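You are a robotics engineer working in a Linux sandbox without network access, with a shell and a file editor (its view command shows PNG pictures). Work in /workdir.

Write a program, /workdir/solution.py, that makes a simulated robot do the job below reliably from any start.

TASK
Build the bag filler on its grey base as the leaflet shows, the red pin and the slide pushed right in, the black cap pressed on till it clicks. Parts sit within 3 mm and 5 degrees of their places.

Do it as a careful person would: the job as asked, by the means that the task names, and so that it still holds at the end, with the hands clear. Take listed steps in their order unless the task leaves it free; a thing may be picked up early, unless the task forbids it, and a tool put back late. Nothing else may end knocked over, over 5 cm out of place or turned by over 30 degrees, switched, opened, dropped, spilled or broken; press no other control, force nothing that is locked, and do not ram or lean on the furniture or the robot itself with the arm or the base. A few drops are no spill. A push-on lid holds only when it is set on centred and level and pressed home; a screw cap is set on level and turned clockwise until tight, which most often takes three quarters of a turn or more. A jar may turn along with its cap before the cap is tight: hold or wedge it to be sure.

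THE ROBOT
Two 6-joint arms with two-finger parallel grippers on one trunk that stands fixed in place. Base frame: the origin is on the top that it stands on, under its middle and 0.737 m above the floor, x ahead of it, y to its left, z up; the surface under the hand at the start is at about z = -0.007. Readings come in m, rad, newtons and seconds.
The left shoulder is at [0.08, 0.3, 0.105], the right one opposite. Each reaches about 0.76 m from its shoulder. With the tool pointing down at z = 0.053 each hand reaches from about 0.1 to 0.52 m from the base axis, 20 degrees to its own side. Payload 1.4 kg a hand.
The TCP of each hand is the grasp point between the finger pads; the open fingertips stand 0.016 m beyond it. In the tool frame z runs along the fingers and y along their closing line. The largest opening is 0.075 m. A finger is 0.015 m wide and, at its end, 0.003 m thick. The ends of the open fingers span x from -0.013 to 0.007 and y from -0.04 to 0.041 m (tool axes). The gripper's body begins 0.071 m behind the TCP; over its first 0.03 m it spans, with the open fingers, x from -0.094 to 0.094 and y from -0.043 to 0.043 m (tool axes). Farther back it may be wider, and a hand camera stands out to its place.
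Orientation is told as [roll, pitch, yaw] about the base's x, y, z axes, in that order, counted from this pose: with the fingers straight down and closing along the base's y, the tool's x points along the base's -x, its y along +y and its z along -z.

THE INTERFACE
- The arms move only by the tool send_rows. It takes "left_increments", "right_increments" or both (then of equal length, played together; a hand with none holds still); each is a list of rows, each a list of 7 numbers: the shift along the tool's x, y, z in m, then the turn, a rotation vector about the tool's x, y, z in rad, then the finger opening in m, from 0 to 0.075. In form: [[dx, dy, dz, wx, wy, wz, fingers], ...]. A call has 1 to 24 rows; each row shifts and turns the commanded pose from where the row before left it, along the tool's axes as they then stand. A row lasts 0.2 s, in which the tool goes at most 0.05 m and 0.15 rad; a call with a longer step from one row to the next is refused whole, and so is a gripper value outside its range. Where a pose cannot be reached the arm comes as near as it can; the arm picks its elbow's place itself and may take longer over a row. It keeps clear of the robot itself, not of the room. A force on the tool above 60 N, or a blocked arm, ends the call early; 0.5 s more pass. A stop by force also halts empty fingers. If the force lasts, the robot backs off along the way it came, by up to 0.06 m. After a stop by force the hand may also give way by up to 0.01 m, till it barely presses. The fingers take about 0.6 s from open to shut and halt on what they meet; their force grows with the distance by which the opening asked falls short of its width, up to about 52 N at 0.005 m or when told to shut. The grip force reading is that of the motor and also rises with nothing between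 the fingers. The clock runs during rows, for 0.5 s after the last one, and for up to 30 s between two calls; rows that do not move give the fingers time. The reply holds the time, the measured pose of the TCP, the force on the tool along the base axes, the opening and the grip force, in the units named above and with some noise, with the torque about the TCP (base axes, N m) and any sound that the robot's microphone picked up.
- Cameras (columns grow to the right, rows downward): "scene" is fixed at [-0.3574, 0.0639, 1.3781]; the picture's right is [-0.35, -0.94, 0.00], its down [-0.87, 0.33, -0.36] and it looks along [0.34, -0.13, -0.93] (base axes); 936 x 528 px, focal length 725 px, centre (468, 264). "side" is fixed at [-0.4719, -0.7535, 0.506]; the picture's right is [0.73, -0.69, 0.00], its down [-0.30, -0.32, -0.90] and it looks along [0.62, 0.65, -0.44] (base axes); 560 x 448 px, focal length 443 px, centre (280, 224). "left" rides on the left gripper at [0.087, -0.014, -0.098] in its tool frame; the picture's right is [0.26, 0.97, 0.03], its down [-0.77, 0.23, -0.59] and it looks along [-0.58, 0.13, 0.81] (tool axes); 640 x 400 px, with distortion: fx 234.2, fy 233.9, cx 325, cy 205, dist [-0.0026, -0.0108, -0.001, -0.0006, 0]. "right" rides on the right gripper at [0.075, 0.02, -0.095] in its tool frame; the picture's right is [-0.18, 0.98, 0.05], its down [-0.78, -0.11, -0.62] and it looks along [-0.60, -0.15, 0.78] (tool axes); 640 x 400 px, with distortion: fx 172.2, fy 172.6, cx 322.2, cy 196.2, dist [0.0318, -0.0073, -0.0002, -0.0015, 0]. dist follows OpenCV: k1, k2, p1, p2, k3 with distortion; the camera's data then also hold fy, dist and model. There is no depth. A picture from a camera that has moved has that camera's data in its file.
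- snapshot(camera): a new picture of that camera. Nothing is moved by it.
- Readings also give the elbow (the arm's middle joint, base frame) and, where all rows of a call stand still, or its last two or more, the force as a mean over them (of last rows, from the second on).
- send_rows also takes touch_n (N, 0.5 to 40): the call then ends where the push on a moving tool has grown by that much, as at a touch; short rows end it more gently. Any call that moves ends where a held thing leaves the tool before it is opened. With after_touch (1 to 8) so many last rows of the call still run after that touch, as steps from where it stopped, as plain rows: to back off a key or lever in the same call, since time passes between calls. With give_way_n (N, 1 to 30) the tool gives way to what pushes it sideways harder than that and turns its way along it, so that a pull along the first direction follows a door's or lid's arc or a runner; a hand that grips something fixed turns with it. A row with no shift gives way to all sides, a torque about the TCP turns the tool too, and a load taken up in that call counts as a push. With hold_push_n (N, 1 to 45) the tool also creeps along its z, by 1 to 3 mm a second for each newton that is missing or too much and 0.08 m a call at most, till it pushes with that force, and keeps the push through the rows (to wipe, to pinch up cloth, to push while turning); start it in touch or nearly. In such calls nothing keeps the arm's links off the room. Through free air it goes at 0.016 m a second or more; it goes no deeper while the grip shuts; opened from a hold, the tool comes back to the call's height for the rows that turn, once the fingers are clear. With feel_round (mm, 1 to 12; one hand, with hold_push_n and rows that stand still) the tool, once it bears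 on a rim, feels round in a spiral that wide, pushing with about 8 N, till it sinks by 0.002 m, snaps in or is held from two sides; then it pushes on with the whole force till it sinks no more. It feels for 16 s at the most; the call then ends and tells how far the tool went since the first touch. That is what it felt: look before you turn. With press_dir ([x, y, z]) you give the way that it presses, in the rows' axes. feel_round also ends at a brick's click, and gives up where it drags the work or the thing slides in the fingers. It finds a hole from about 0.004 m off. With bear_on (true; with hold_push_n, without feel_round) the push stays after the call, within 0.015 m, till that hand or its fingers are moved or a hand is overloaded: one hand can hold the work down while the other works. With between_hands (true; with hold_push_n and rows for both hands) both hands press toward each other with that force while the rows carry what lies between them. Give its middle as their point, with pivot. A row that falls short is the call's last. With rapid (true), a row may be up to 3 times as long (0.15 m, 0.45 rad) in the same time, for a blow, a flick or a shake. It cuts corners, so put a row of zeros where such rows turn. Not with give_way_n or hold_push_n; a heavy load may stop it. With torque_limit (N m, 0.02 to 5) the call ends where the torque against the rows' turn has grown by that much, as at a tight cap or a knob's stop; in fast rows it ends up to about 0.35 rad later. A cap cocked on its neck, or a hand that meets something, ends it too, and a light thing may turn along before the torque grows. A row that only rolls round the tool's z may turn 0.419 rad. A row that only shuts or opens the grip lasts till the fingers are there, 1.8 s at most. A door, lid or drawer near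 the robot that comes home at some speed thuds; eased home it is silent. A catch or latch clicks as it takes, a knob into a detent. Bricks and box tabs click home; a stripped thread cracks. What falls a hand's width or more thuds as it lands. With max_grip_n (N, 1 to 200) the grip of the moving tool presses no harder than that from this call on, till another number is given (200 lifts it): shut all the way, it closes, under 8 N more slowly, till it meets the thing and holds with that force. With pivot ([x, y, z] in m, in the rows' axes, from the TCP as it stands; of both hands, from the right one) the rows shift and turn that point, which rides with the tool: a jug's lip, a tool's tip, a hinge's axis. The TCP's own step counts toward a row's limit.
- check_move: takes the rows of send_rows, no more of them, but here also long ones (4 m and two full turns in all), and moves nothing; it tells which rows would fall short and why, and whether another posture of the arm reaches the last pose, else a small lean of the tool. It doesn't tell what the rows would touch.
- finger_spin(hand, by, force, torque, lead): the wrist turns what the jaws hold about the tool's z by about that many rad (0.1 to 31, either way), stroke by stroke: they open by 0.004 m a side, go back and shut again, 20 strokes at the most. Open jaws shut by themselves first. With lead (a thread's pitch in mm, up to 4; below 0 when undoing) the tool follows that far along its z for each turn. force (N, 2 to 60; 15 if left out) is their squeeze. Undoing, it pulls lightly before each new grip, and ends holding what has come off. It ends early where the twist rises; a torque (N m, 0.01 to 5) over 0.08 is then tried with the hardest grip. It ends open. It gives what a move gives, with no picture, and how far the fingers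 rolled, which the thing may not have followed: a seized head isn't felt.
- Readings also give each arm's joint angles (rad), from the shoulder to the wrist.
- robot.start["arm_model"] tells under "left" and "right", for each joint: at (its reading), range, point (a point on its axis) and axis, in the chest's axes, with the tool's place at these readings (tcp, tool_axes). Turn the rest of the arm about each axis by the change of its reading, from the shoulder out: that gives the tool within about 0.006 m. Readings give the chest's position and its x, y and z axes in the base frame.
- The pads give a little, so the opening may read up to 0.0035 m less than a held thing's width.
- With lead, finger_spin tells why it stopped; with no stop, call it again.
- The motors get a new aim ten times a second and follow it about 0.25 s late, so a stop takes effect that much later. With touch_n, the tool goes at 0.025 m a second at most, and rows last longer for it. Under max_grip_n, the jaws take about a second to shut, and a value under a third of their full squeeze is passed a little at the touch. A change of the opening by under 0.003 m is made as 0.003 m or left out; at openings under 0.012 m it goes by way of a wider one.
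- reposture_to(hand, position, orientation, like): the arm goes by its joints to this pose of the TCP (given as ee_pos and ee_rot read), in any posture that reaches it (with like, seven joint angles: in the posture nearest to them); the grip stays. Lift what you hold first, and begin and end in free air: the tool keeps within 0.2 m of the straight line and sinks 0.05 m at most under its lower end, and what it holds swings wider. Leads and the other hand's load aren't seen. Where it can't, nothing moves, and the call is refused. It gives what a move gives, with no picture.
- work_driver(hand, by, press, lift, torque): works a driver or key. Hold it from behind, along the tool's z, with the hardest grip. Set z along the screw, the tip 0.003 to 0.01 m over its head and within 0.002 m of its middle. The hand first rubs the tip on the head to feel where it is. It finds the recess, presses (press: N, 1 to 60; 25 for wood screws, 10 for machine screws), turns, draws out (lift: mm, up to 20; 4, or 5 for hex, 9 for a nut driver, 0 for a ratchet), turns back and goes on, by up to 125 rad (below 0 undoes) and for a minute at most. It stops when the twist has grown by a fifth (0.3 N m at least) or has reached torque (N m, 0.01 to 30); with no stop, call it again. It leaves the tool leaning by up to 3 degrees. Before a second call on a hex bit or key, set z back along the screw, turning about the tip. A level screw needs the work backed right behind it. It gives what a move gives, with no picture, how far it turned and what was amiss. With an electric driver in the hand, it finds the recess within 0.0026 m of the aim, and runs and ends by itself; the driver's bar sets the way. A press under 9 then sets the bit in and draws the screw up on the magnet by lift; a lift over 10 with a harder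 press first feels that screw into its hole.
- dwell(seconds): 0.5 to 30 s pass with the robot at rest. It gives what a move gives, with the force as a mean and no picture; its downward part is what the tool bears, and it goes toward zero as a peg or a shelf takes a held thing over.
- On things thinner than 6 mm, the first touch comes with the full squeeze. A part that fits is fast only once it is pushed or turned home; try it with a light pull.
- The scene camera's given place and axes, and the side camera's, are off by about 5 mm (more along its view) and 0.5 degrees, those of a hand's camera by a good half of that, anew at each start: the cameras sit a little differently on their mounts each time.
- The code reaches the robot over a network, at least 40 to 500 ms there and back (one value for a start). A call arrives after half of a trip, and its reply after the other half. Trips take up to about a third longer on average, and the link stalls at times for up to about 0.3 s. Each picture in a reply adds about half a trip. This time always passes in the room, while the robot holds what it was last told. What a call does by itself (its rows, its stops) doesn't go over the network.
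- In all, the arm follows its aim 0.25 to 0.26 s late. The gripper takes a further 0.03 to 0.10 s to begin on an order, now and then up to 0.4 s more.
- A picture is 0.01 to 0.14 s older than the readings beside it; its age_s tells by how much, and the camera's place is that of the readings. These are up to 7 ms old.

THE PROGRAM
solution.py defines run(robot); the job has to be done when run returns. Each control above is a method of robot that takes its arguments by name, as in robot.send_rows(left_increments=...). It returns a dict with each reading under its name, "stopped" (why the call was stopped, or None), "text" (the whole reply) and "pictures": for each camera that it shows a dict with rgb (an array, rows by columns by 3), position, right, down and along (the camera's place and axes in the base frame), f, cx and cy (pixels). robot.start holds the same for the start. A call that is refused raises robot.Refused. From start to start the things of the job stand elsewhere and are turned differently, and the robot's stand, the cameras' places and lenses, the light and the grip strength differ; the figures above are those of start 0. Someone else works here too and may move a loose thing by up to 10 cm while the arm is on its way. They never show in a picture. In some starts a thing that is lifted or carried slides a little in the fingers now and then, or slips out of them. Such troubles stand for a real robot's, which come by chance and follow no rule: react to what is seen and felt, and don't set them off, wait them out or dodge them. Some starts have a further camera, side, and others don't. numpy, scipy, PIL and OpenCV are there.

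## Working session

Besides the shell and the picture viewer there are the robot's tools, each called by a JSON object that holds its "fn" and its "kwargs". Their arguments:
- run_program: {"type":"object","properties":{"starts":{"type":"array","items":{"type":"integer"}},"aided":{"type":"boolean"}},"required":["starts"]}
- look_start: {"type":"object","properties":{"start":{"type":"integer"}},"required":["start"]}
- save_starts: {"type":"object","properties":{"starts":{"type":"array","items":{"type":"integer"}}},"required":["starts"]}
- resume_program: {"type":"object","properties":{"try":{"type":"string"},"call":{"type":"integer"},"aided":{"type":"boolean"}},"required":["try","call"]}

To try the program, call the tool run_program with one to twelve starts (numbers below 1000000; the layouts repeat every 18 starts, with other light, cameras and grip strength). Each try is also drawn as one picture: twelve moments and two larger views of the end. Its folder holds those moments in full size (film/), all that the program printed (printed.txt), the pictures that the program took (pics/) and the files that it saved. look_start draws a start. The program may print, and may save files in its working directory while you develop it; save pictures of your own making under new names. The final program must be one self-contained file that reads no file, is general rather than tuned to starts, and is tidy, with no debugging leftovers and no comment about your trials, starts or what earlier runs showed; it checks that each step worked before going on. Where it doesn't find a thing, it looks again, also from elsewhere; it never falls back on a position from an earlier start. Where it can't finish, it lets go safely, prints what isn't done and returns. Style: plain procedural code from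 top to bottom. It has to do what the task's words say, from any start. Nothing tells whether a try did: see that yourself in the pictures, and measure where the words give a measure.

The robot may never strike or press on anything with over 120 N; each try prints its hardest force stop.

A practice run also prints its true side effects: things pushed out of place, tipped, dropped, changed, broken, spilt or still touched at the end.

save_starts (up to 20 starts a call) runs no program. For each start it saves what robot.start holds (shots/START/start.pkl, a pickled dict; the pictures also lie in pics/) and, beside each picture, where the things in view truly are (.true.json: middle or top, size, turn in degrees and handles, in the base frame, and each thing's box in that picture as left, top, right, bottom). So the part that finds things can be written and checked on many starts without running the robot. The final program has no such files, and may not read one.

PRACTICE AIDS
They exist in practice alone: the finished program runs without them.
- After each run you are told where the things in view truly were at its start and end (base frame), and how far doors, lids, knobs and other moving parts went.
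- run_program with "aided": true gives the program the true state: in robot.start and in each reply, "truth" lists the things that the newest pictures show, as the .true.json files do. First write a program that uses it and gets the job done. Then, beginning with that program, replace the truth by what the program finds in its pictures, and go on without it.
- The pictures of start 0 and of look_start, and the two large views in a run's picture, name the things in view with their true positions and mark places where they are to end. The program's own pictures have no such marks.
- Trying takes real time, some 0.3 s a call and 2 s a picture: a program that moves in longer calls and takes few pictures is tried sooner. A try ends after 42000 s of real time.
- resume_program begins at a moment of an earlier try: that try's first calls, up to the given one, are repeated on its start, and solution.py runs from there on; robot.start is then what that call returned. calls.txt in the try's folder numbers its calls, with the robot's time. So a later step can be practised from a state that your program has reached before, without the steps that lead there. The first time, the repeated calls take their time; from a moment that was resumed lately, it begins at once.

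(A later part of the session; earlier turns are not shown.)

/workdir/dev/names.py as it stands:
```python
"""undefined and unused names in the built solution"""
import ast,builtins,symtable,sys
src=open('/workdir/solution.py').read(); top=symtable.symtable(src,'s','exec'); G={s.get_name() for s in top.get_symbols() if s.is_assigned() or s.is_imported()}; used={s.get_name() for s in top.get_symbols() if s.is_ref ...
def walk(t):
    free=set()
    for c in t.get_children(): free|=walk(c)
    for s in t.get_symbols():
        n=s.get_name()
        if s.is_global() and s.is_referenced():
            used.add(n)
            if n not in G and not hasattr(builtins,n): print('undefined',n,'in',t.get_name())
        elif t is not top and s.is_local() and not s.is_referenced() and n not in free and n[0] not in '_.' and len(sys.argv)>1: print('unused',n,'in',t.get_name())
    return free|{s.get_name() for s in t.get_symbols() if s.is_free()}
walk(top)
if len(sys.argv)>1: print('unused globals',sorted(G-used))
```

```bash
cd /workdir/dev; cat p9_grips.py p8_look.py
```

```text
# ---------------------------------------------------------------- where each part goes and how it may be held

def about_z(count):
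    return turn(2, np.arange(count) * 2 * np.pi / count)


def grips(point, heading, width, most, cost=0.0, best=0, frame=np.eye(4)):
    """Ways to pinch a point (mm), closing along a heading in the frame's xy plane, tilted by up to most degrees."""
    level = shift(np.array(point) * MM) @ frame @ turn(2, np.radians(heading - 90)) @ turn(1, np.pi)
    return [{"pose": level @ turn(2, flip) @ turn(1, np.radians(tilt)) @ shift(0, 0, -depth * MM), "width": width * MM,
             "opening": min(75, width + spare) * MM, "cost": cost + extra + ((abs(tilt) - best) / 45) ** 2}
            for flip in (0, np.pi) for tilt in range(-most, most + 1, 8)
            for depth, spare, extra in ((8, 22, 0), (8, 13, 0.2), (11, 10, 0.7))]


def place(parent, origin, depth, symmetry, holds, axes=np.eye(4), way=UP, tip=0, lean=0, reach=0,
          sides=((1, 1, 0), (1, -1, 0), (-1, 1, 0), (-1, -1, 0)), push=((0, 0, 0), DOWN, 0), shorts=(0,)):
    """A part's pose on its parent and how it gets there; mm, degrees and newtons.

    It comes in against the way, over the depth. Its leading end lies at the height tip and enters leaning toward one
    of the sides, where its edge has that reach (below 0 for a sleeve). It is let go short of its place, by as little of
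    the shorts as there is room for, and then pushed home: at a point, in a direction and with a force."""
    return {"parent": parent, "pose": shift(np.array(origin) * MM) @ axes, "depth": depth * MM, "way": np.array(way),
            "turns": about_z(symmetry), "grips": sum(holds, []), "tip": UP * tip * MM, "lean": np.radians(lean),
            "reach": reach * MM, "sides": unit(np.array(sides, float)), "button": np.array(push[0]) * MM,
            "push": np.array(push[1], float), "force": push[2], "shorts": shift(-np.outer(shorts, push[1]) * MM)}


PARTS = {
    "dish": place("base", (20, -42, 12), 3.3, 2, [grips((x, 0, 15), 90, 56, 48, abs(x) / 40) for x in (0, -22, 22)]
                  + [grips((44.5, 0, 15), 0, 1, 48, 1.2), grips((0, 27.5, 15), 90, 1, 48, 1.2)], lean=4, reach=48),
    "column": place("base", (-55, 35, 12), 48, 2,
                    [grips((0, 0, 132), heading, 20, 80, best=25) for heading in (0, 90)]
                    + [grips((0, 0, 80), heading, 20, 96, 0.3, best=60) for heading in (0, 90)], lean=6, reach=14),
    "pin": place("base", (-55, 3.7, 34), 39, 36,
                 [grips((0, 0, z), 0, 18, 72, cost, 25, turn(0, np.pi / 2)) for z, cost in ((6, 0), (3, 0.2))],
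                 turn(0, -np.pi / 2), (0, -1, 0), tip=54, push=((0, 0, 0), UP, 2), shorts=(3, 6, 9, 12, 16, 20)),
    "head": place("column", (0, 0, 85), 51, 1,
                  [grips((0, 0, 62), 0, 30.8, 48), grips((0, 0, 48), 90, 30.8, 56, 0.5)]
                  + [grips((46.5, y, 45), 0, 7.7, 48, 1.5) for y in (-27, 27)] + [grips((104.2, -20, 45), 0, 7.7, 48, 2)],
                  tip=22.2, lean=6, reach=-14),
    "cap": place("column", (0, 0, 158), 10, 24, [grips((0, 0, 12), 90, 28, 48)], lean=6, reach=-6,
                 push=((0, 0, 14), DOWN, 48)),
    "spout": place("head", (75.3, -77.2, -27), 34, 24, [grips((0, 0, 46), 90, 54, 56)], lean=3, reach=16),
    "slide": place("head", (75.3, 0.6, 31.8), 20.7, 1, [grips((0, -51, 33), 90, 11, 48), grips((0, -51, 33), 0, 26.6, 48, 0.5)],
                   lean=4, reach=24, sides=((1, 0, 0), (-1, 0, 0)), push=((0, -57, 25), (0, 1, 0), 3), shorts=(5,)),
    "cover": place("head", (75.3, 0, 54.2), 10.3, 2, [grips((0, 0, 17.5), heading, 47.2, 48) for heading in range(0, 180, 20)]),
    "hopper": place("cover", (0, 0, 5.1), 17, 24, [grips((46.6, 0, 76), 0, 3, 56)], lean=3, reach=20),
    "lid": place("hopper", (0, 0, 77.7), 6.3, 24, [grips((0, 0, 22), 90, 20, 48)], lean=2, reach=43),
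}
TURNING_GRIPS = {name: sum([grips(*pinch, 180, 1, 120) for pinch in pinches], []) for name, pinches in {
    "dish": [((0, 0, 7), 90, 56)], "head": [((0, 0, 35), 90, 30.8), ((104.2, 0, 42), 0, 7.7)], "cap": [((0, 0, 4), 90, 28)],
    "spout": [((0, 0, 12), 90, 32)], "slide": [((0, -10, 8), 0, 48.4), ((0, -51, 33), 90, 11)],
    "cover": [((0, 0, 2), 90, 60), ((0, 0, 15), 0, 47.2)], "hopper": [((0, 0, 10), 90, 40.4)], "lid": [((0, 0, 20), 90, 20)]}.items()}
RETREAT = shift(np.outer([0, 0.015, 0.045], DOWN))
BACK = RETREAT[-1]
HOVER = 0.02


def symmetry(name):
    return 4 if name == "column" else len(PARTS[name]["turns"]) if name in PARTS else 1


def rest_poses(name):
    """The ways in which the thing can lie on a level top, the upright one first."""
    body = BODY[name]
    if name not in PARTS:
        return [np.eye(4)]
    middle, downs = body["inside"].mean(0), [DOWN]
    faces = ConvexHull(body["corners"]).equations
    heights = -faces @ np.r_[middle, 1]
    for down, height in sorted(zip(faces[:, :3], heights), key=lambda face: face[1]):
        rocked = unit(down + 0.15 * unit(np.cross(down, np.random.default_rng(0).normal(size=(40, 3)))))
        steady_there = (((body["corners"] - middle) @ rocked.T).max(0) > height - 0.25 * MM).all()
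        if steady_there and (apply(about_z(symmetry(name)), np.array(downs)) @ down).max() < 0.97:
            downs.append(down)
    poses = [pose_of(Rotation.align_vectors([DOWN], [down])[0].as_matrix()) for down in downs]
    return [shift(0, 0, -apply(pose, body["corners"])[:, 2].min()) @ pose for pose in poses]


def goal_of(world, name):
    """Where the part belongs; a parent that is not built yet counts as built."""
    parent = PARTS[name]["parent"]
    below = where(world, parent) if parent in world["built"] else goal_of(world, parent)
    return below @ PARTS[name]["pose"]


def way_out(world, name):
    return where(world, "base")[:3, :3] @ PARTS[name]["way"]


def entries(world, name):
    """The poses in which the part may be let go at its place, the lifts that take it out of there, and their costs."""
    part, goal, way = PARTS[name], goal_of(world, name), way_out(world, name)
    poses = goal @ part["shorts"]
    out = (poses - goal)[:, :3, 3] @ way
    return poses, np.outer(part["depth"] - out + HOVER, way), (out / 0.011) ** 3


def usable_grips(world, hand, name):
    """The grips in which nothing but the pads touches the part; there are further ones for a part that has tipped over.

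    They cost more where the open fingers pass close by it, and where the camera misses what lies before its leading end."""
    part, body, result = PARTS[name], [(BODY[name], np.eye(4))], []
    view, before = view_of(world["robot"].start["pictures"][hand]), part["tip"] - 0.025 * part["way"] @ part["pose"][:3, :3]
    for grip in part["grips"] + (TURNING_GRIPS.get(name, []) if where(world, name)[2, 2] < 0.5 else []):
        shut, wide = (hand_balls(world, hand, opening) for opening in (grip["width"] + 5 * MM, grip["opening"]))
        beside = gaps(body, apply(grip["pose"] @ RETREAT, wide[:, :3]), wide[:, 3]).min()
        if beside > MM and gaps(body, apply(grip["pose"], shut[:, :3]), shut[:, 3]) > 0.3 * MM:
            sees = in_picture(view, project(view, apply(inv(grip["pose"] @ world["mount"][hand]), [before])))[0]
            result.append({**grip, "hand": hand, "cost": grip["cost"] + shortage(beside, 6 * MM) + 1.2 * (not sees)})
    return result


def shortage(gap, ample):
    return np.maximum(1 - gap / ample, 0) ** 2


def failure_costs(world, hand, tools):
    """A cost for tool poses that are like those at which something has failed."""
    return sum(2.5 * np.exp(-2 * (((tools - pose) * [1, 1, 1, 15]) ** 2).sum((1, 2))) for pose in world["failed"][hand])


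def tool_costs(world, grip, tools, lifts, things, spare, margin):
    """What it costs to work at each tool pose, and to draw back or to lift from there; inf without reach or room."""
    hand, stages = grip["hand"], np.concatenate([tools @ RETREAT[:, None], [shift(lifts) @ tools, tools]])
    joints = joints_for(root(world, hand), stages)
    slack, strain = joint_room(joints - joint_error(world, hand)).min(0), np.nan_to_num(joints[0] / [4, 3, 9, 9, 1.5, 3.5]) ** 2
    free = np.tile(np.where(slack > spare, 1.0, -1.0), (len(stages), 1))
    wide, shut = (hand_balls(world, hand, grip[key]) for key in ("opening", "width"))
    for stage in (0, 2, 3, 1, 4):
        left = free.min(0) > margin
        if left.any():
            free[stage, left] = room(world, hand, joints[stage, left], wide if stage < len(RETREAT) else shut, things)
    costs = (strain.sum(1) + 3 * np.maximum(0.25 - slack, 0) + shortage(free[1::2].min(0), 0.012)
             + 1.5 * shortage(free.min(0), 0.005) + 4 * (free.min(0) < MM) + failure_costs(world, hand, tools))
    return np.where(free.min(0) > margin, costs, np.inf)


def work_costs(world, name, holds, poses, lifts, spare=0.08, margin=MM):
    """What it costs to hold the part at the poses and move it by their lifts; by grip, pose and symmetric turn."""
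    things, turns = surroundings(world, [name]), PARTS[name]["turns"]
    costs, kinds = np.zeros((len(holds), len(poses), len(turns))), [(grip["hand"], grip["opening"]) for grip in holds]
    for kind in set(kinds):
        alike = [i for i in range(len(holds)) if kinds[i] == kind]
        for some in np.array_split(alike, min(len(alike), costs[alike].size // 4000 + 1)):
            tools = poses[:, None] @ turns @ np.array([holds[i]["pose"] for i in some])[:, None, None]
            moves = np.broadcast_to(np.reshape(lifts, (-1, 1, 3)), tools.shape[:3] + (3,))
            costs[some] = tool_costs(world, holds[some[0]], tools.reshape(-1, 4, 4), moves.reshape(-1, 3), things,
                                     spare, margin).reshape(tools.shape[:3])
    return costs


def free_spots(world, name, any_side=False):
    """Some poses in which the part can be set down on free table between the arms, on its handiest side or on any."""
    body, things, rests, result = BODY[name], surroundings(world, [name])[:-1], rest_poses(name), []
    spots = np.array([(x, y, 0) for x in np.arange(0.14, 0.47, 0.03) for y in np.arange(-0.21, 0.52, 0.03)])
    spots = spots[spots[:, 1] > world["rightmost"]]
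    for rest in rests if any_side else [rests[name in ("head", "pin")]]:
        poses = shift(spots)[:, None] @ about_z(12) @ shift(-apply(rest, body["middle"]) * [1, 1, 0]) @ rest
        poses = where(world, "table") @ world["dice"].permutation(poses.reshape(-1, 4, 4))
        skin = apply(rest, np.vstack([body["skin"], body["inside"][:200]]))
        footprint = apply(inv(rest), thinned(np.vstack([skin, skin * [1, 1, 0]]), 0.015))
        result.append(poses[gaps(things, apply(poses, footprint), 0.0) > 0.025][:100])
    return np.concatenate(result)


def detour_costs(world, name, holds, taking, giving, spots, shun):
    """By grip and spot, the cost of setting the part down there and taking it on to its place with one or two new grips."""
    count, prices = min(120, 900 // len(PARTS[name]["turns"])), np.array([grip["cost"] for grip in holds])
    some = np.unique([np.argsort(np.minimum(costs, 99) + world["dice"].uniform(0, 1.5, len(holds)))[:count] for costs in (taking, giving)])
    there = np.full((len(holds), len(spots)), np.inf)
    there[some] = work_costs(world, name, [holds[i] for i in some], spots, UP * 0.04).min(2) + 1.5
    for _ in range(2):
        onward = (there + giving[:, None]).min(0)
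        giving = np.minimum(giving, (there + onward).min(1) + prices + 2)
    for point in shun:
        onward += 30 * shortage(np.linalg.norm(apply(spots, BODY[name]["corners"]) - point, axis=2).min(1), 0.15)
    return taking[:, None] + there + onward


def plan_carry(world, name, shun=()):
    """The best way to take the part to its place, or to a spot from which a new grip can take it on.

    With points to shun, it is always a spot, far from them. Gives the cost, which is inf where there is no way, the
    grip, the symmetric turn of the part that goes with it, and the spot if there is one."""
    holds = [grip for hand in HANDS for grip in usable_grips(world, hand, name)]
    prices, (poses, lifts, outs) = np.array([grip["cost"] for grip in holds]), entries(world, name)
    lift = UP * 0.05 if world["parent"][name] == "table" else lifts[0]
    here = work_costs(world, name, holds, where(world, name)[None], lift, 0.06, -4 * MM)[:, 0]
    taking = here.min(1) + prices
    giving = 1.5 * ((work_costs(world, name, holds, poses, lifts).min(2) + outs).min(1) + prices)
    best = (here.min(1) + giving).argmin()
    cost, stop = np.inf if len(shun) else here[best].min() + giving[best], []
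    for any_side, extra in ((False, 3.5), (True, 10)):
        spots = free_spots(world, name, any_side) if cost > taking.min() + giving.min() + extra else []
        totals = detour_costs(world, name, holds, taking, giving, spots, shun) if len(spots) else np.array(np.inf)
        if totals.min() < cost:
            cost, best, stop = totals.min(), totals.min(1).argmin(), spots[[totals.min(0).argmin()]]
    return {"cost": cost, "hand": holds[best]["hand"], "grip": holds[best], "lift": lift, "spots": stop,
            "twist": PARTS[name]["turns"][here[best].argmin()]}


def destination(world, name, plan, poses, lifts, prices=0):
    """The best of the poses for letting go of the part as it is now held, or None. Turns the part's frame to suit."""
    grip = {**plan["grip"], "pose": inv(world["value"][name])}
    costs = work_costs(world, name, [grip], poses, lifts, 0.02, -1.5 * MM)[0] + np.reshape(prices, (-1, 1))
    pose, twist = np.unravel_index(costs.argmin(), costs.shape)
    if not np.isfinite(costs.min()):
        return None
    world["value"][name] = world["value"][name] @ inv(PARTS[name]["turns"][twist])
    return poses[pose]


# ---------------------------------------------------------------- looking

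SHINY = ("dish", "cover")


def see(world, camera):
    view = {**view_of(world["robot"].snapshot(camera=camera)["pictures"][camera]), "camera": camera + " camera"}
    if camera in HANDS:
        note_hand(world, camera, view["pose"] @ inv(world["mount"][camera]))
    return {**view, "read": dict(world["read"])}


def unsure(world, name, slack, moved=np.zeros(3), about=None):
    """A copy of the world in which the thing has moved so far along its parent's axes, give or take the slack."""
    changed = at_readings(world, world["read"])
    changed["value"][name] = shift(moved) @ world["value"][name]
    doubt(changed, name, slack, about)
    return changed


def recognise(world, views, names, others=()):
    """Corrects the beliefs by the pictures if they show these things about where they should be. Tells whether.

    The others are worlds in which something has moved; one of them wins where it fits clearly better."""
    results, enough = [], 0.43 if names[0] in SHINY else 0.48
    for fitted in [world, *others]:
        matches = []
        for view in views:
            match, after = fit(at_readings(fitted, view["read"]), view, shapes_of(names))
            matches.append(max(match, 0.3))
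            fitted = after if match >= enough - 0.07 else fitted
        results.append((max(matches) >= enough, np.mean(matches) - 0.05 * bool(results), fitted))
    seen, _, fitted = max(results, key=lambda result: result[:2])
    if seen:
        world.update(at_readings(fitted, world["read"]))
    return seen


def see_work(world, view):
    """Finds what is built so far, which may have been shifted. Tells whether the picture shows it."""
    return recognise(world, [view], world["built"], [unsure(world, "base", spread(far, far, 0, 0, 0, 3)) for far in (6, 32)])


def viewpoint(world, hand, points, sides, far, avoid):
    """Joint angles from which the camera sees the points well, from about so far off toward one of the sides.

    Gives their cost too, which is inf where there are none."""
    dice, target, count = world["dice"], points.mean(0), 6000
    joints = dice.uniform([0, 0, 0, 0.1, -1.3, -1.7], [0, 0, 0, 1.9, 1.3, 1.7], (count, 6))
    joints[:, 0] = np.arctan2(*(target - shoulder(hand))[1::-1])
    axes, mount = tool_pose(root(world, hand), joints)[:, :3, :3], world["value"][hand + " camera"]
    rays = axes @ mount[:3, :3] @ unit(np.array([0, -0.3, 1]))
    spans = far * np.exp(dice.uniform(-0.15, 1.0, count))
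    joints = joints_for(root(world, hand), pose_of(axes, target - rays * spans[:, None] - axes @ mount[:3, 3]))
    costs = (8 * (1 - (-rays @ unit(np.array(sides, float)).T).max(1)) + 3 * np.abs(np.log(spans / far))
             + 0.12 * np.abs(joints - true_joints(world, hand)).sum(1))
    order = np.flatnonzero(reachable(world, hand, joints, 0.08))
    order, best = order[np.argsort(costs[order])], []
    things, carried = surroundings(world) + other_arm(world, hand), hand_balls(world, hand, 0.075)
    while len(order) and len(best) < 30:
        some, order = order[:200], order[200:]
        free = np.minimum(room(world, hand, joints[some], carried, things + avoid), headroom(world, hand, joints[some], carried))
        best += list(some[free > 0.025][:40])
    for i in best:
        tool = tool_pose(root(world, hand), joints[i])
        eye = (tool @ mount)[:3, 3]
        costs[i] += 5 * (1 - unhidden(eye, points + 0.02 * unit(eye - points), things + gripper(tool, 0.075)).mean())
    return min([(costs[i], joints[i]) for i in best], key=lambda pair: pair[0], default=(np.inf, None))


def outline_of(world, name):
    return apply(where(world, name), thinned(BODY[name]["skin"], BODY[name]["radius"] / 2))


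def look_at(world, hands, points, sides, far, avoid=()):
    """A picture of the points by whichever of these hands is empty and can take it best, or None."""
    options = [(*viewpoint(world, hand, points, sides, far, list(avoid)), hand) for hand in hands if not held_by(world, hand)]
    for cost, joints, hand in sorted(options, key=lambda option: option[0]):
        if np.isfinite(cost) and travel(world, hand, joints, 0.075):
            return see(world, hand)
    return None
```

```bash
cd /workdir/dev; cat p7_move.py; cat harness.py m6.py build.py
```

```text
# ---------------------------------------------------------------- moving

PARKED = np.array([0.0, -0.15, -0.85, 1.1, 0.0, 0.0])
LOOKOUT = np.array([0.0, -0.2, 0.0, 1.47, 0.0, 0.0])
HIGH = 0.22
STIFFNESS = np.array([80.0, 80, 80, 10, 10, 10])
MOST_SAG = spread(12, 12, 15, 4.5, 4.5, 4.5)
SHAKE = np.radians([0.4, 0.8, -0.8, 0.8, -0.5, 0.5])
FADING = np.array([1.6, 1.3, 1.1, 0.9, 0.7, 0.5, 0.3, 0])


def take_in(world, reply):
    world["reply"] = reply
    for sound in re.findall(r"\b(snap|click|pop)\b", reply["text"]):
        world["clicked"] = sound != "pop"
    for hand in HANDS:
        note_hand(world, hand, read_pose(reply, hand))
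        world["opening"][hand] = reply[hand + "_opening"]


def check_holds(world):
    """Raises RuntimeError where fingers have shut on nothing because their part has slipped out."""
    for hand in HANDS:
        name = held_by(world, hand)
        if name and world["opening"][hand] < 0.5 * world["held width"]:
            forget(world, name)
            world["doubtful"].add(name)
            raise RuntimeError(f"the {name} has slipped out of the fingers")


def aims_for(world, hand, joints, leads=0.0):
    """The poses to command for true joint angles, with these leads and the one that bears the held part."""
    held = held_by(world, hand)
    middle = apply(world["value"][held], BODY[held]["skin"].mean(0)) if held else np.zeros(3)
    leads = leads + torques_for(hand, joints, middle, UP * WEIGHT.get(held, 0)) / STIFFNESS
    return tool_pose(ROOT[hand], np.clip(joints - joint_error(world, hand) - droop(hand, joints) + leads, LOWEST, HIGHEST))


def shaking(sizes):
    """Leads that go to and fro from row to row, which keeps the joints from sticking."""
    return np.outer(sizes * (-1.0) ** np.arange(len(sizes)), SHAKE)


def sag(world, hand):
    """How far the commanded pose lies beyond the one that should hold the hand where it is."""
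    return between(aims_for(world, hand, true_joints(world, hand)), world["aim"][hand])


def row_lengths(steps):
    return np.maximum(np.linalg.norm(steps[:, :3], axis=1) / 0.045, np.linalg.norm(steps[:, 3:], axis=1) / 0.135)


def send(world, hand, aims):
    """Commands the poses, one a row, with further rows where a step is too long. Gives what was amiss, or None."""
    before = np.concatenate([world["aim"][hand][None], aims[:-1]])
    steps = between(before, aims)
    counts = (row_lengths(steps) / 1.05).astype(int) + 1
    aims = np.concatenate([nudged(pose, step * np.arange(1, count + 1)[:, None] / count)
                           for pose, step, count in zip(before, steps, counts)])
    for first in range(0, len(aims), 24):
        poses = np.concatenate([world["aim"][hand][None], aims[first:first + 24]])
        rows = np.c_[between(np.eye(4), inv(poses[:-1]) @ poses[1:]), np.full(len(poses) - 1, world["jaws"][hand])]
        try:
            reply = world["robot"].send_rows(**{hand + "_increments": rows.tolist()})
        except world["robot"].Refused:
            return "refused"
        take_in(world, reply)
        amiss = reply["stopped"] or ("out of reach" if "out of reach" in reply["text"] else None)
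        world["aim"][hand] = world["read"][hand] if amiss else poses[-1]
        check_holds(world)
        if amiss:
            return amiss
    return None


def paced(world, hand, legs, pace):
    """The poses to command, row by row, for legs that are dense lists of true joint angles. Rests between legs."""
    aims, last = [], world["aim"][hand]
    for leg in legs:
        poses = np.concatenate([last[None], aims_for(world, hand, leg)])
        steps = between(poses[:-1], poses[1:])
        lengths = row_lengths(steps)
        ends = np.cumsum(lengths + 1e-9)
        stops = np.linspace(0, ends[-1], int(ends[-1] / pace) + 2)[1:]
        index = np.minimum(np.searchsorted(ends, stops), len(ends) - 1)
        share = 1 - (ends[index] - stops) / (lengths[index] + 1e-9)
        aims += [last] * bool(aims) + list(nudged(poses[index], steps[index] * share[:, None]))
        last = aims[-1]
    return np.array(aims)


def straight(world, hand, end):
    """Joint angles along the tool's straight way to a pose."""
    start = where(world, hand)
    return joints_for(root(world, hand), nudged(start, np.linspace(0, 1, 25)[1:, None] * between(start, end)))


def missed_by(world, hand, pose):
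    """How far the hand is from the pose, with a degree counted as a millimetre and a half."""
    miss = between(where(world, hand), pose)
    return np.linalg.norm(miss * [1, 1, 1, 0.085, 0.085, 0.085])


def glide(world, hand, pose, within=1.5 * MM, pace=0.5):
    """Goes straight to the pose and settles there with a fading shake, making up for the sag. Tells whether it is there.

    The commanded pose is then reckoned without that sag, so that later moves make up for it too."""
    ahead = np.zeros(6)
    for count in range(1, 5):
        leg = straight(world, hand, pose)
        if not reachable(world, hand, leg).all():
            return False
        aims = np.concatenate([paced(world, hand, [leg], pace), aims_for(world, hand, leg[-1], shaking(FADING))])
        if send(world, hand, nudged(aims, ahead)):
            return False
        ahead += (np.clip(sag(world, hand), -MOST_SAG, MOST_SAG) - ahead) / np.sqrt(count)
        if missed_by(world, hand, pose) < within + MM * (count - 1):
            world["aim"][hand] = nudged(world["aim"][hand], -ahead)
            return True
    return False


def set_jaws(world, hand, opening):
    if opening != world["jaws"][hand]:
        world["jaws"][hand] = opening
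        send(world, hand, world["aim"][hand][None])


def travel(world, hand, goal, opening=None):
    """Takes the arm round all obstacles to the joint angles. Tells whether it got there.

    For a new opening, the fingers close before the move or open after it."""
    opening = world["jaws"][hand] if opening is None else opening
    set_jaws(world, hand, min(opening, world["jaws"][hand]))
    for _ in range(3):
        if (np.abs(sag(world, hand)) > MOST_SAG).any():
            world["aim"][hand] = nudged(world["aim"][hand], -sag(world, hand))
        corners = route(world, hand, goal)
        if corners is not None:
            legs = [densely(a, b) for a, b in zip(corners, corners[1:])]
            if not send(world, hand, paced(world, hand, legs, 1.0)):
                set_jaws(world, hand, opening)
                return True
    return False


def rise(world, hand):
    """Lifts the hand straight up over all loose things; it leans outward as far as the wrist needs."""
    start, joints = where(world, hand), true_joints(world, hand)
    lean = max(0.0, joints[1:4].sum() - 1.22) * np.array([np.sin(joints[0]), -np.cos(joints[0]), 0])
    return start[2, 3] > HIGH or glide(world, hand, nudged(start, np.r_[0, 0, HIGH - start[2, 3], lean]), 0.02)


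def park(world, hand):
    """Raises the arm and swings it away from the work, out of the other one's way. Tells whether it did."""
    now, options = true_joints(world, hand), PARKED + np.outer(np.arange(-4, 5) * 0.3, np.eye(6)[0])
    busy = np.linspace(shoulder(OTHER[hand]), where(world, "base")[:3, 3], 6)
    nearest = np.linalg.norm((tool_pose(root(world, hand), options)[:, None, :3, 3] - busy)[..., :2], axis=2).min(1)
    free = room(world, hand, options, carried_by(world, hand, 0.075), surroundings(world) + other_arm(world, hand))
    costs = 8 * np.maximum(0.3 - nearest, 0) + 200 * np.maximum(0.045 - free, 0) + 0.2 * np.abs(options[:, 0] - now[0])
    return any(np.abs(now - goal).max() < 0.1 or travel(world, hand, goal) for goal in options[np.argsort(costs)[:3]])


def exert(world, hand, poses, forces=np.zeros(3), point=np.zeros(3), shake=0.0):
    """Commands true tool poses, one a row, with the lead that makes a point of the tool press with the forces.

    Gives what was amiss, or None."""
    joints = joints_for(root(world, hand), np.array(poses))
    if np.isnan(joints).any():
        return "out of reach"
    leads = torques_for(hand, joints, point, forces) / STIFFNESS + shaking(shake * np.ones(len(poses)))
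    return send(world, hand, aims_for(world, hand, joints, leads))


# ======================================================== DEV HARNESS
import pickle as _pk, time as _time, base64 as _b64, zlib as _zl, sys as _sys
np.set_printoptions(linewidth=220, formatter={'float': lambda x: f'{x:.1f}'})
U = np.array([1e3] * 3 + [57.3] * 3)
TRUE={'base':'filler base','dish':'spill dish','column':'filler column','pin':'red locking pin','head':'filler head','cap':'column cap','spout':'bag spout','slide':'portion slide','cover':'slide cover','hopper':'cracker hopper','lid':'hopper lid','board':'filler parts board','leaflet':'filler leaflet'}
DEV = {"calls": 0, "log": [], "fits": [], "pics": 0, "truth": {}, "file": None, "t0": _time.time()}
def log(*a):
    if DEV["file"] is None: DEV["file"] = open("log.txt", "w")
    print(f'[{DEV["calls"]}]', *a, file=DEV["file"], flush=True)
class Logged:
    def __init__(s, robot): s.robot, s.start, s.Refused = robot, robot.start, robot.Refused
    def __getattr__(s, name):
        def call(**kw):
            r = getattr(s.robot, name)(**kw); DEV["calls"] += 1
            if name == "snapshot": DEV["pics"] += 1
            if r.get("truth"):
                ts = r["truth"]["things"] if isinstance(r["truth"], dict) else r["truth"]
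                if name == "snapshot": DEV["truth"] = {n: t for t in ts for n, k in TRUE.items() if k == t["name"]}
            extra = [l for l in r["text"].split("\n") if l.strip() and "joints allow" not in l and not l.startswith(("left_", "right_", "clock", "chest", "stops so far"))] if name != "snapshot" else []
            if extra and not DEV.get("quiet"): log("   ", name, {k: v for k, v in kw.items() if "increments" not in k}, " | ".join(extra)[:400])
            DEV["log"].append((DEV["calls"], name, kw, {k: v for k, v in r.items() if k != "pictures"}))
            return r
        return call
def bare(world): return {k: v for k, v in world.items() if k != "robot"}
def checkpoint(world, label):
    _pk.dump(bare(world), open(f'cp_{DEV["calls"]:04d}_{label}.pkl', "wb")); log("== checkpoint", label, f'{_time.time() - DEV["t0"]:.0f}s')
def restored(robot):
    world = _pk.loads(_zl.decompress(_b64.b64decode(RESUME[1]))); world["robot"] = robot; DEV["calls"] = RESUME[0]
    robot.start = {**robot.start, "pictures": {h: robot.robot.snapshot(camera=h)["pictures"][h] for h in HANDS}}; DEV["calls"] += 2; return world
def true_pose(n, t):
    R = turn(2, np.radians(t['yaw']))
    if n == 'pin': R = R @ turn(0, -np.pi / 2)
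    return shift(t['centre']) @ R @ shift(-BODY[n]['middle'])
def off_truth(world, n):
    t = DEV["truth"].get(n)
    if t is None or not known(world, n): return ""
    p = where(world, n); yaw = np.degrees(np.arctan2(p[1, 0], p[0, 0]))
    return f'err {(apply(p, BODY[n]["middle"]) - t["centre"]) * 1e3} yaw {(yaw - t["yaw"] + 45) % 90 - 45:.1f} tilt {np.degrees(np.arccos(np.clip(p[2, 2], -1, 1))):.1f}/{t["tilt"]}'
_see, _fit = see, fit
def see(world, camera):
    view = _see(world, camera); view["id"] = DEV["calls"]
    if not DEV.get("nopics"):
        _pk.dump({**view, "rgb": view["rgb"].astype("u1"), "tone": None}, open(f'view_{view["id"]:04d}.pkl', "wb"))
    return view
_rec = recognise
def small(w): return {k: (dict(w[k]) if isinstance(w[k], dict) else w[k].astype("f4") if k == "cov" else w[k]) for k in ("value", "parent", "read", "opening", "mount", "cov")}
def fit(world, view, shapes):
    match, fitted = _fit(world, view, shapes); DEV.setdefault("m", []).append(match); return match, fitted
def recognise(world, views, names, others=(), **kw):
    before = small(world); was = where(world, names[0]); DEV["m"] = []; ok = _rec(world, views, names, others, **kw)
    if not DEV.get("mute"):
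        with open("fits.pkl", "ab") as f:
            for v in views: _pk.dump((v.get("id"), names, max(DEV["m"]), before, {k: v for k, v in small(world).items() if k != "cov"}, DEV["truth"]), f)
        ms = " ".join("/".join(f"{m * 100:.0f}" for m in DEV["m"][i:i + len(views)]) for i in range(0, len(DEV["m"]), len(views)))
        if not (DEV.get("brief") and ok and names[0] == "base"): log(" see", ",".join(v["camera"][0] + str(v.get("id")) for v in views), names[0] + "+" * (len(names) - 1), ms, "moved" if ok else "NOT SEEN", between(was, where(world, names[0])) * U, off_truth(world, names[0]))
    return ok
def finish():
    _pk.dump(DEV["log"], open("log.pkl", "wb")); log("end", f'{_time.time() - DEV["t0"]:.0f}s', DEV["pics"], "pics")
def from_truth(world):
    ts = world["robot"].start["truth"]; ts = ts["things"] if isinstance(ts, dict) else ts
    T = {n: t for t in ts for n, k in TRUE.items() if k == t["name"]}; T = {**KNOWN, **T}
    z = T["base"]["foot_top_z"][0]; d = spread(5, 5, .3, .2, .2, 2)
    for n, t in T.items():
        p = shift(0, 0, -z) @ true_pose(n, t)
        if n in ("board", "leaflet") or abs(p[2, 3]) < 0.002: p[2, 3] = 0
        believe(world, n, "table", nudged(p, world["dice"].normal(0, 1, 6) * spread(3, 3, 0, 0, 0, 1)), d)
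def state(w,h,label,ref=None):
    r=w['reply']; log(label,'pos',between(ref,w['read'][h])*U if ref is not None else '', 'lead',np.degrees(lead(w,h)),'F',np.array(r.get(h+'_mean force',r[h+'_wrist_force'])))
def off_goal(w,n):
    g=goal_of(w,n); b=where(w,'base')[:3,:3]; d=between(g,where(w,n)); return np.r_[d[:3]@b,d[3:]@b]*U
def calibrate(w):
    for h in HANDS: fit_fingers(w,{**view_of(w['robot'].start['pictures'][h]),'camera':h+' camera'},h)
    for h in HANDS: park(w,h)
    for h in HANDS:
        for side in ((0,HANDS[h],1.5),(-1,0,0.8),(0,0,1)):
            v=look_at(w,[h],outline_of(w,'base'),[side],0.24); recognise(w,[v],['base'])
        log(h,np.degrees(w['value'][h+' error']),w['value']['table'][2,3]*1e3)
        park(w,h)
_run, _build_in, _survey, _new_world, _find, _locate, _find_hole = run, build_in, survey, new_world, find, locate, find_hole
def build_in(world, name):
    if name in world["built"]: return True
    checkpoint(world, name)
    if name == DEV.get("until"): raise SystemExit
    return _build_in(world, name)
def survey(world):
    if RESUME: return []
    r = _survey(world); log("survey", r, [np.degrees(world["value"][h + " error"]) for h in HANDS], world["value"]["table"][2, 3] * 1e3); return r
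def new_world(robot):
    DEV["world"] = restored(robot) if RESUME else _new_world(robot); return DEV["world"]
def find(world, name, *a, **k):
    m = DEV.get("mute"); DEV["mute"] = 1; t = _time.time(); q = _find(world, name, *a, **k); DEV["mute"] = m
    log(" find", name, f"{q:.2f} {_time.time() - t:.0f}s", where(world, name)[:3, 3] * 1e3); return q
def locate(world, name, *a):
    r = _locate(world, name, *a)
    if not r: log(" locate FAILED", name)
    return r
def find_hole(world):
    r = _find_hole(world); log(" hole", r); return r
def run(robot):
    try:
        _run(Logged(robot))
    except BaseException:
        import traceback; log(traceback.format_exc()); print("CRASH")
    for c in robot.start["pictures"]:
        if c not in HANDS: Logged(robot).snapshot(camera=c)
    checkpoint(DEV["world"], "end"); finish()
"""build.py MAIN [start=N] [resume=path] -> /workdir/solution.py ; MAIN 'final' gives the clean file"""
import sys,pickle,zlib,base64,json,glob,re
os_=dict(a.split('=') for a in sys.argv[2:]); D='/workdir/dev/'
src=''.join(open(D+f+'.py').read() for f in open(D+'order.txt').read().split()).rstrip()+'\n'
if sys.argv[1]!='final':
    src+='\n'+open(D+'harness.py').read()
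    K={}
    if 'start' in os_:
        sys.path.insert(0,D); import lib
        for k in lib.STARTS:
            if k%18==int(os_['start'])%18: K={**lib.truth(k),**K}
        K.update(lib.truth(int(os_['start'])))
    src+=f'KNOWN={K!r}\n'
    if 'resume' in os_:
        f=glob.glob(os_['resume'])[0]; n=int(re.search(r'cp_(\d+)',f).group(1)); print('resume call',n,f)
        src+=f"RESUME=({n},{base64.b64encode(zlib.compress(open(f,'rb').read()))!r})\n"
    else: src+='RESUME=None\n'
    src+=open(D+sys.argv[1]+'.py').read()
compile(src,'solution.py','exec'); open('/workdir/solution.py','w').write(src)
```

```bash
cd /workdir/dev; cat lib.py; cat t_plan.py; export OMP_NUM_THREADS=1 OPENBLAS_NUM_THREADS=1; python3 build.py m6; python3 names.py; (time python3 t_plan.py > /tmp/plan_new.txt 2>&1) 2>&1 | grep real; cat /tmp/plan_new.txt
```

```text
import pickle,json,glob,os,sys,time
ORDER=open('/workdir/dev/order.txt').read().split()
for f in ORDER: exec(compile(open(f'/workdir/dev/{f}.py').read(),f,'exec'))
np.set_printoptions(precision=2,suppress=True,linewidth=200)
TRUE={'base':'filler base','dish':'spill dish','column':'filler column','pin':'red locking pin','head':'filler head','cap':'column cap','spout':'bag spout','slide':'portion slide','cover':'slide cover','hopper':'cracker hopper','lid':'hopper lid','board':'filler parts board','leaflet':'filler leaflet'}
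def truth(s):
    out={}
    for f in glob.glob(f'/workdir/shots/{s}/pics/*.true.json'):
        for t in json.load(open(f))['things']: out[t['name']]=t
    return {n:out[k] for n,k in TRUE.items() if k in out}
def true_pose(n,t):
    R=turn(2,np.radians(t['yaw']))
    if n=='pin': R=R@turn(0,-np.pi/2)
    return shift(t['centre'])@R@shift(-BODY[n]['middle'])
class Stub:
    def __init__(s,n): s.start=pickle.load(open(f'/workdir/shots/{n}/start.pkl','rb'))
STARTS=sorted(int(f.split('/')[-2]) for f in glob.glob('/workdir/shots/*/start.pkl'))
def tile(ims,w):
    ims=list(ims)
    while len(ims)%w: ims.append(np.zeros_like(ims[0]))
    return np.vstack([np.hstack(ims[i:i+w]) for i in range(0,len(ims),w)])
def draw(world,view,names,px=360,centre=None,size=None,label='',dots=True):
    cam=where(world,view['camera']); n=names[0]
    c=apply(where(world,n),BODY[n]['middle']) if centre is None else centre; size=size or BODY[n]['radius']*2.3+.01
    e=cam[:3,3]; z=unit(c-e); x=unit(np.cross(z,[0.001,0,1])); y=np.cross(z,x)
    a,b=np.meshgrid(*[np.linspace(-size/2,size/2,px)]*2)
    uv=project(view,apply(inv(cam),c+a[...,None]*x+b[...,None]*y)); im=sample(view['rgb'],uv)*in_picture(view,uv,0)[...,None]
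    im=((im.clip(0,255)/255)**0.65*255).astype('u1')[...,::-1].copy()
    for k,(n,o,P,T) in enumerate(edge_pieces(world,view,shapes_of([n for n in names if known(world,n)])) if dots else []):
        d=apply(where(world,n),P)-e; d=d/(d@z)[:,None]*np.linalg.norm(c-e)
        for u,v in zip(d@x,d@y): cv2.circle(im,(int(((u/size+.5)*(px-1))*16),int(((v/size+.5)*(px-1))*16)),12,[(255,0,255),(0,200,0),(0,120,255)][k%3],-1,cv2.LINE_AA,4)
    cv2.putText(im,str(label),(4,16),0,0.5,(0,0,0),3); cv2.putText(im,str(label),(4,16),0,0.5,(0,255,255),1)
    return im
U=np.array([1e3]*3+[57.3]*3)
LAYOUTS=[0,1,2,3,4,5,24,7,8,9,10,11,12,13,14,15,16,17]
def true_world(s):
    w=new_world(Stub(s)); T={}
    for k in STARTS:
        if k%18==s%18: T={**truth(k),**T}
    T.update(truth(s)); z=T['base']['foot_top_z'][0]; w['value']['table']=shift(0,0,z); d=spread(1,1,.3,.2,.2,1)
    for n,t in T.items():
        p=true_pose(n,t)
        if n=='column' and t['tilt']>45: p=shift(t['centre'])@turn(2,np.radians(t['yaw']))@turn(0,np.pi/2)@shift(-BODY[n]['middle'])
        if n in('board','leaflet'): p[2,3]=z
        believe(w,n,'table',shift(0,0,-z)@p,d)
    if 'board' not in T: believe(w,'board','table',shift(where(w,'pin')[:3,3]*[1,1,0])@turn(2,np.radians(T['pin']['yaw']))@shift(.0705,.126,0),d)
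    if 'leaflet' not in T: believe(w,'leaflet','table',shift(where(w,'base')[:3,3]*[1,1,0]+[.33,0,0])@turn(2,-1.62),d)
    w['doubtful']=set(); w['rightmost']=min(p[1,3] for _,p in placed(w)); return w
def plot(series,w=420,h=300,xl=None,yl=None,label=''):
    im=np.full((h,w,3),255,'u1'); A=np.vstack([np.c_[x,y] for x,y in series]); xl=xl or (A[:,0].min(),A[:,0].max()); yl=yl or (A[:,1].min(),A[:,1].max())
    P=lambda x,y:(int((np.clip(x,*xl)-xl[0])/(xl[1]-xl[0])*(w-20)+10),int(h-10-(np.clip(y,*yl)-yl[0])/(yl[1]-yl[0])*(h-20)))
    cv2.line(im,P(0,yl[0]),P(0,yl[1]),(200,)*3); cv2.line(im,P(xl[0],0),P(xl[1],0),(200,)*3); cv2.rectangle(im,(0,0),(w-1,h-1),(0,0,0))
    for k,(x,y) in enumerate(series):
        for a,b in zip(x,y): cv2.circle(im,P(a,b),2,[(200,0,0),(0,0,220),(0,150,0),(0,0,0)][k%4],-1)
    cv2.putText(im,f'{label} x{xl[0]:.2g}..{xl[1]:.2g} y{yl[0]:.2g}..{yl[1]:.2g}',(6,14),0,0.45,(0,0,0)); return im
def run_dir(r): return sorted(glob.glob(f'/workdir/runs/{r}*'))[0]
def load_view(r,i):
    v=pickle.load(open(f'{run_dir(r)}/view_{i:04d}.pkl','rb')); v['rgb']=v['rgb'].astype('f4'); v['tone']=np.sqrt(cv2.GaussianBlur(v['rgb'],(0,0),0.6)+8)*8; return v
def load_fits(r):
    out=[]; f=open(f'{run_dir(r)}/fits.pkl','rb')
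    while f.peek(1):
        i,names,m,b,a,T=pickle.load(f); b['cov']=b['cov'].astype(float); out.append(dict(id=i,names=names,match=m,before=b,after={**b,**a},truth=T))
    return out
def show(r,items,px=400,cols=4,dots=True):
    """items: (view id, names[, centre offset in first's frame (mm), size mm])"""
    F=load_fits(r); ims=[]
    for it in items:
        f=[f for f in F if f['id']==it[0]][-1]; v=load_view(r,it[0]); w={**f['after'],'read':v['read']}; names=it[1].split('+')
        c,s=(apply(where(w,names[0]),np.array(it[2])*MM),it[3]*MM) if len(it)>2 else (None,None)
        for d in ([0,1] if dots==2 else [dots]): ims.append(draw(w,v,names,px,c,s,f"{it[0]} {f['match']:.2f}",d))
    cv2.imwrite('/workdir/v/a.png',tile(ims,cols))
def load_survey(s):
    st,V,T=pickle.load(open(glob.glob(f'/workdir/runs/*_start{s}/survey.pkl')[-1],'rb'))
    for v in V: v['rgb']=cv2.imdecode(v['rgb'],1).astype('f4'); v['tone']=np.sqrt(cv2.GaussianBlur(v['rgb'],(0,0),0.6)+8)*8
    r=Stub.__new__(Stub); r.start=st; return r,V,{**truth(s),**T}
def joint_log(r):
    """per send_rows call: n, hand, commanded joints per row, measured joints before and after, reply"""
    L=pickle.load(open(run_dir(r)+'/log.pkl','rb')); out=[]; aim={}; last={}
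    s=int(run_dir(r).split('start')[-1]); 
    if os.path.exists(run_dir(r)+'/start.pkl'): st=pickle.load(open(run_dir(r)+'/start.pkl','rb'))
    else: st={h:read_pose(Stub(s).start,h) for h in HANDS}
    aim=dict(st); last=dict(st)
    for n,name,kw,rep in L:
        if name!='send_rows': continue
        h='left' if 'left_increments' in kw else 'right'; P=[aim[h]]
        for row in kw[h+'_increments']: P.append(P[-1]@nudged(np.eye(4),np.array(row[:6])))
        now=read_pose(rep,h); out.append((n,h,joints_for(h,np.array(P)),joints_for(h,last[h]),joints_for(h,now),rep)); last[h]=now
        aim[h]=now if rep['stopped'] or 'out of reach' in rep['text'] else P[-1]
    return out
def joint_read(rep,h):
    q=np.array(rep[h+'_joint angles']); s=HANDS[h]; return np.array([-s*q[0],q[1],q[3]-np.pi/2,q[4],s*(q[5]-np.pi/2),-s*q[6]])
def load_cp(r,label):
    w=pickle.load(open(glob.glob(f'{run_dir(r)}/cp_*{label}.pkl')[0],'rb')); s=int(run_dir(r).split('start')[-1])
    w['robot']=Stub(s if s in STARTS else [k for k in STARTS if k%18==s%18][0]); return w
def reads_at(r,n):
    L=pickle.load(open(run_dir(r)+'/log.pkl','rb')); rep=[l[3] for l in L if l[0]<=n and l[1]=='send_rows'][-1]; return {h:read_pose(rep,h) for h in HANDS},rep
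def log(*a): print(*a)
from lib import *
def one(s):
    w=true_world(s); out=[]; t0=time.time()
    for n in PARTS:
        txt=''
        for k in range(4):
            m,p=plan_step(w,n)
            if not np.isfinite(p['cost']): txt+='NONE'; p=None; break
            if m!=n: txt+=f"[{m} {p['cost']:.1f}]"
            z=p['grip']['pose'][:3,2]
            txt+=f"{p['hand'][0]}{np.degrees(np.arccos(abs(z[2]))):.0f}"+(f":{p['cost']:.1f}" if not len(p['spots']) else '>')
            if not len(p['spots']): break
            w['value'][m]=inv(where(w,'table'))@p['spots'][0]
        if p and PARTS[n]['force']:
            believe(w,n,p['hand'],inv(p['grip']['pose']),spread(1,1,1,1,1,1)); e=destination(w,n,p,*entries(w,n)); sh=inv(goal_of(w,n))@e
            believe(w,n,PARTS[n]['parent'],PARTS[n]['pose']@sh,spread(1,1,1,1,1,1)); r=min([plan_press(w,h,n) for h in HANDS],key=lambda r:r['cost']); c,ax=r['cost'],r['tool']
            txt+=f" s{np.linalg.norm(sh[:3,3])*1e3:.0f}"*(n=='pin')+f" p{c:.1f}"+(f"/{np.degrees(np.arccos(-ax[2,2])):.0f}" if n=='cap' else '')
        believe(w,n,PARTS[n]['parent'],PARTS[n]['pose'],spread(1,1,1,1,1,1)); w['built'].append(n); out.append(txt)
    return f'{s%18:2d} '+' | '.join(out)+f' {time.time()-t0:.0f}s'
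from multiprocessing import Pool
print(*PARTS)
with Pool(2) as p:
    for l in p.imap(one,list(map(int,sys.argv[1:])) or LAYOUTS): print(l,flush=True)
undefined lead in state
real	5m50.815s
dish column pin head cap spout slide cover hopper lid
 0 r0:2.7 | r32>l40:0.6 | r82:6.1 s12 p1.3 | r32:2.6 | l32:2.2 p4.6/15 | r8:1.3 | r32:3.7 p1.8 | r24:1.0 | r32:1.4 | r40:2.3 30s
 1 l0:0.5 | l32:2.5 | l66:3.5 s6 p1.1 | l24:2.0 | l0>l24:1.7 p4.0/12 | l24:1.6 | l24:2.1 p0.7 | l24:1.4 | r48:1.9 | l40:2.4 77s
 2 r8:0.8 | l32:2.0 | l42:1.2 s3 p0.7 | l24:2.3 | l24:1.4 p5.5/17 | l16:0.9 | r32:1.9 p0.4 | r40:2.0 | r40:1.3 | l40:2.1 21s
 3 l0:1.1 | l24>l24:0.6 | l42:1.2 s3 p0.7 | l32:1.7 | l24:1.6 p6.1/21 | l16:1.2 | r24:1.6 p0.5 | l24:1.4 | r40:1.3 | r40:2.0 27s
 4 l0:2.4 | l32:0.7 | l58:1.9 s6 p0.6 | l8>l24:1.5 | l24:1.4 p4.8/14 | l16:0.8 | l0>l24:1.8 p0.7 | l8>l24:1.0 | l32:1.0 | l40:2.0 43s
 5 r0:0.5 | l48:3.1 | r82:2.4 s3 p1.3 | l32:2.3 | r24:1.8 p4.3/12 | l16:1.7 | r24:3.3 p1.6 | r24:1.4 | r32:1.0 | r40:2.1 19s
 6 l0:0.5 | l32:0.2 | l58:1.6 s6 p0.7 | l24>l24:2.0 | l24:1.5 p4.8/14 | l8:1.8 | l48:3.2 p0.5 | l8>l24:1.2 | r40:1.7 | l40:2.2 41s
 7 l8:1.2 | l32:0.3 | l66:2.8 s6 p1.0 | l24:1.6 | l24:1.5 p4.3/13 | l16:1.0 | l24:2.1 p0.8 | l24:1.3 | l40:1.3 | l40:2.1 18s
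 8 r0:0.4 | l40:0.6 | l66:1.9 s9 p0.8 | r32:1.9 | r24:1.7 p4.8/14 | r16:1.6 | r0>r24:1.6 p0.6 | r24:2.1 | r32:1.1 | r40:2.0 24s
 9 l0:0.8 | l40:3.0 | [head 5.8]l0>l66:3.8 s6 p1.0 | l24:1.6 | l24:1.8 p4.0/12 | l16:1.4 | l0>l24:2.4 p1.4 | l16:1.6 | l40:1.5 | l48:2.6 49s
10 l0:0.6 | l40:0.3 | l50:2.2 s3 p0.7 | l8>l24:1.8 | l24:1.4 p4.5/13 | l16:1.4 | l0>l24:1.9 p0.9 | l24:1.1 | l32:1.2 | l40:2.0 26s
11 r16:1.3 | l56:3.9 | r82:3.6 s6 p1.6 | l32:2.1 | r40:2.9 p4.1/11 | r16:1.2 | r24:1.7 p1.9 | r24:2.7 | r32:1.0 | r40:2.0 16s
12 l0:0.5 | l32:0.2 | l58:1.9 s6 p0.8 | l32:1.8 | l24:1.8 p4.5/13 | l16:1.3 | l24:1.6 p0.6 | l0>l24:1.1 | r40:1.3 | l40:2.2 33s
13 l0:0.6 | l32:0.2 | l58:1.3 s6 p0.7 | l24>l24:2.0 | l24:1.7 p5.9/20 | l16:1.1 | r32:1.7 p0.5 | l32>l24:1.4 | r40:1.3 | r40:2.0 34s
14 l0:0.6 | l32:0.3 | l50:1.6 s3 p0.9 | l8>l24:1.4 | l24:1.3 p4.5/13 | l16:0.8 | r0>l24:2.0 p0.6 | l0>l24:1.1 | r48:1.9 | l40:2.0 45s
15 l8:1.2 | l40:2.6 | [head 6.6]l8>l82>r82:2.4 s3 p0.6 | l40:2.6 | r32:2.0 p7.6/29 | r8>l16:1.2 | r32:2.1 p0.4 | l24:1.3 | r32:1.1 | r40:2.0 99s
16 l0:0.7 | l24>l32:0.3 | l42:1.3 s3 p0.7 | l24:1.5 | l24:2.6 p4.9/15 | l16:0.9 | r0>r32:1.9 p0.5 | l40>l24:1.2 | r40:1.3 | l40:2.1 43s
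17 l8:0.8 | l24>l24:0.2 | l66:3.0 s6 p0.9 | l16>l24:1.5 | l24:1.7 p4.3/12 | l16:0.8 | l24:2.1 p0.5 | l8>l24:1.1 | l40:1.3 | l40:2.2 41s
```

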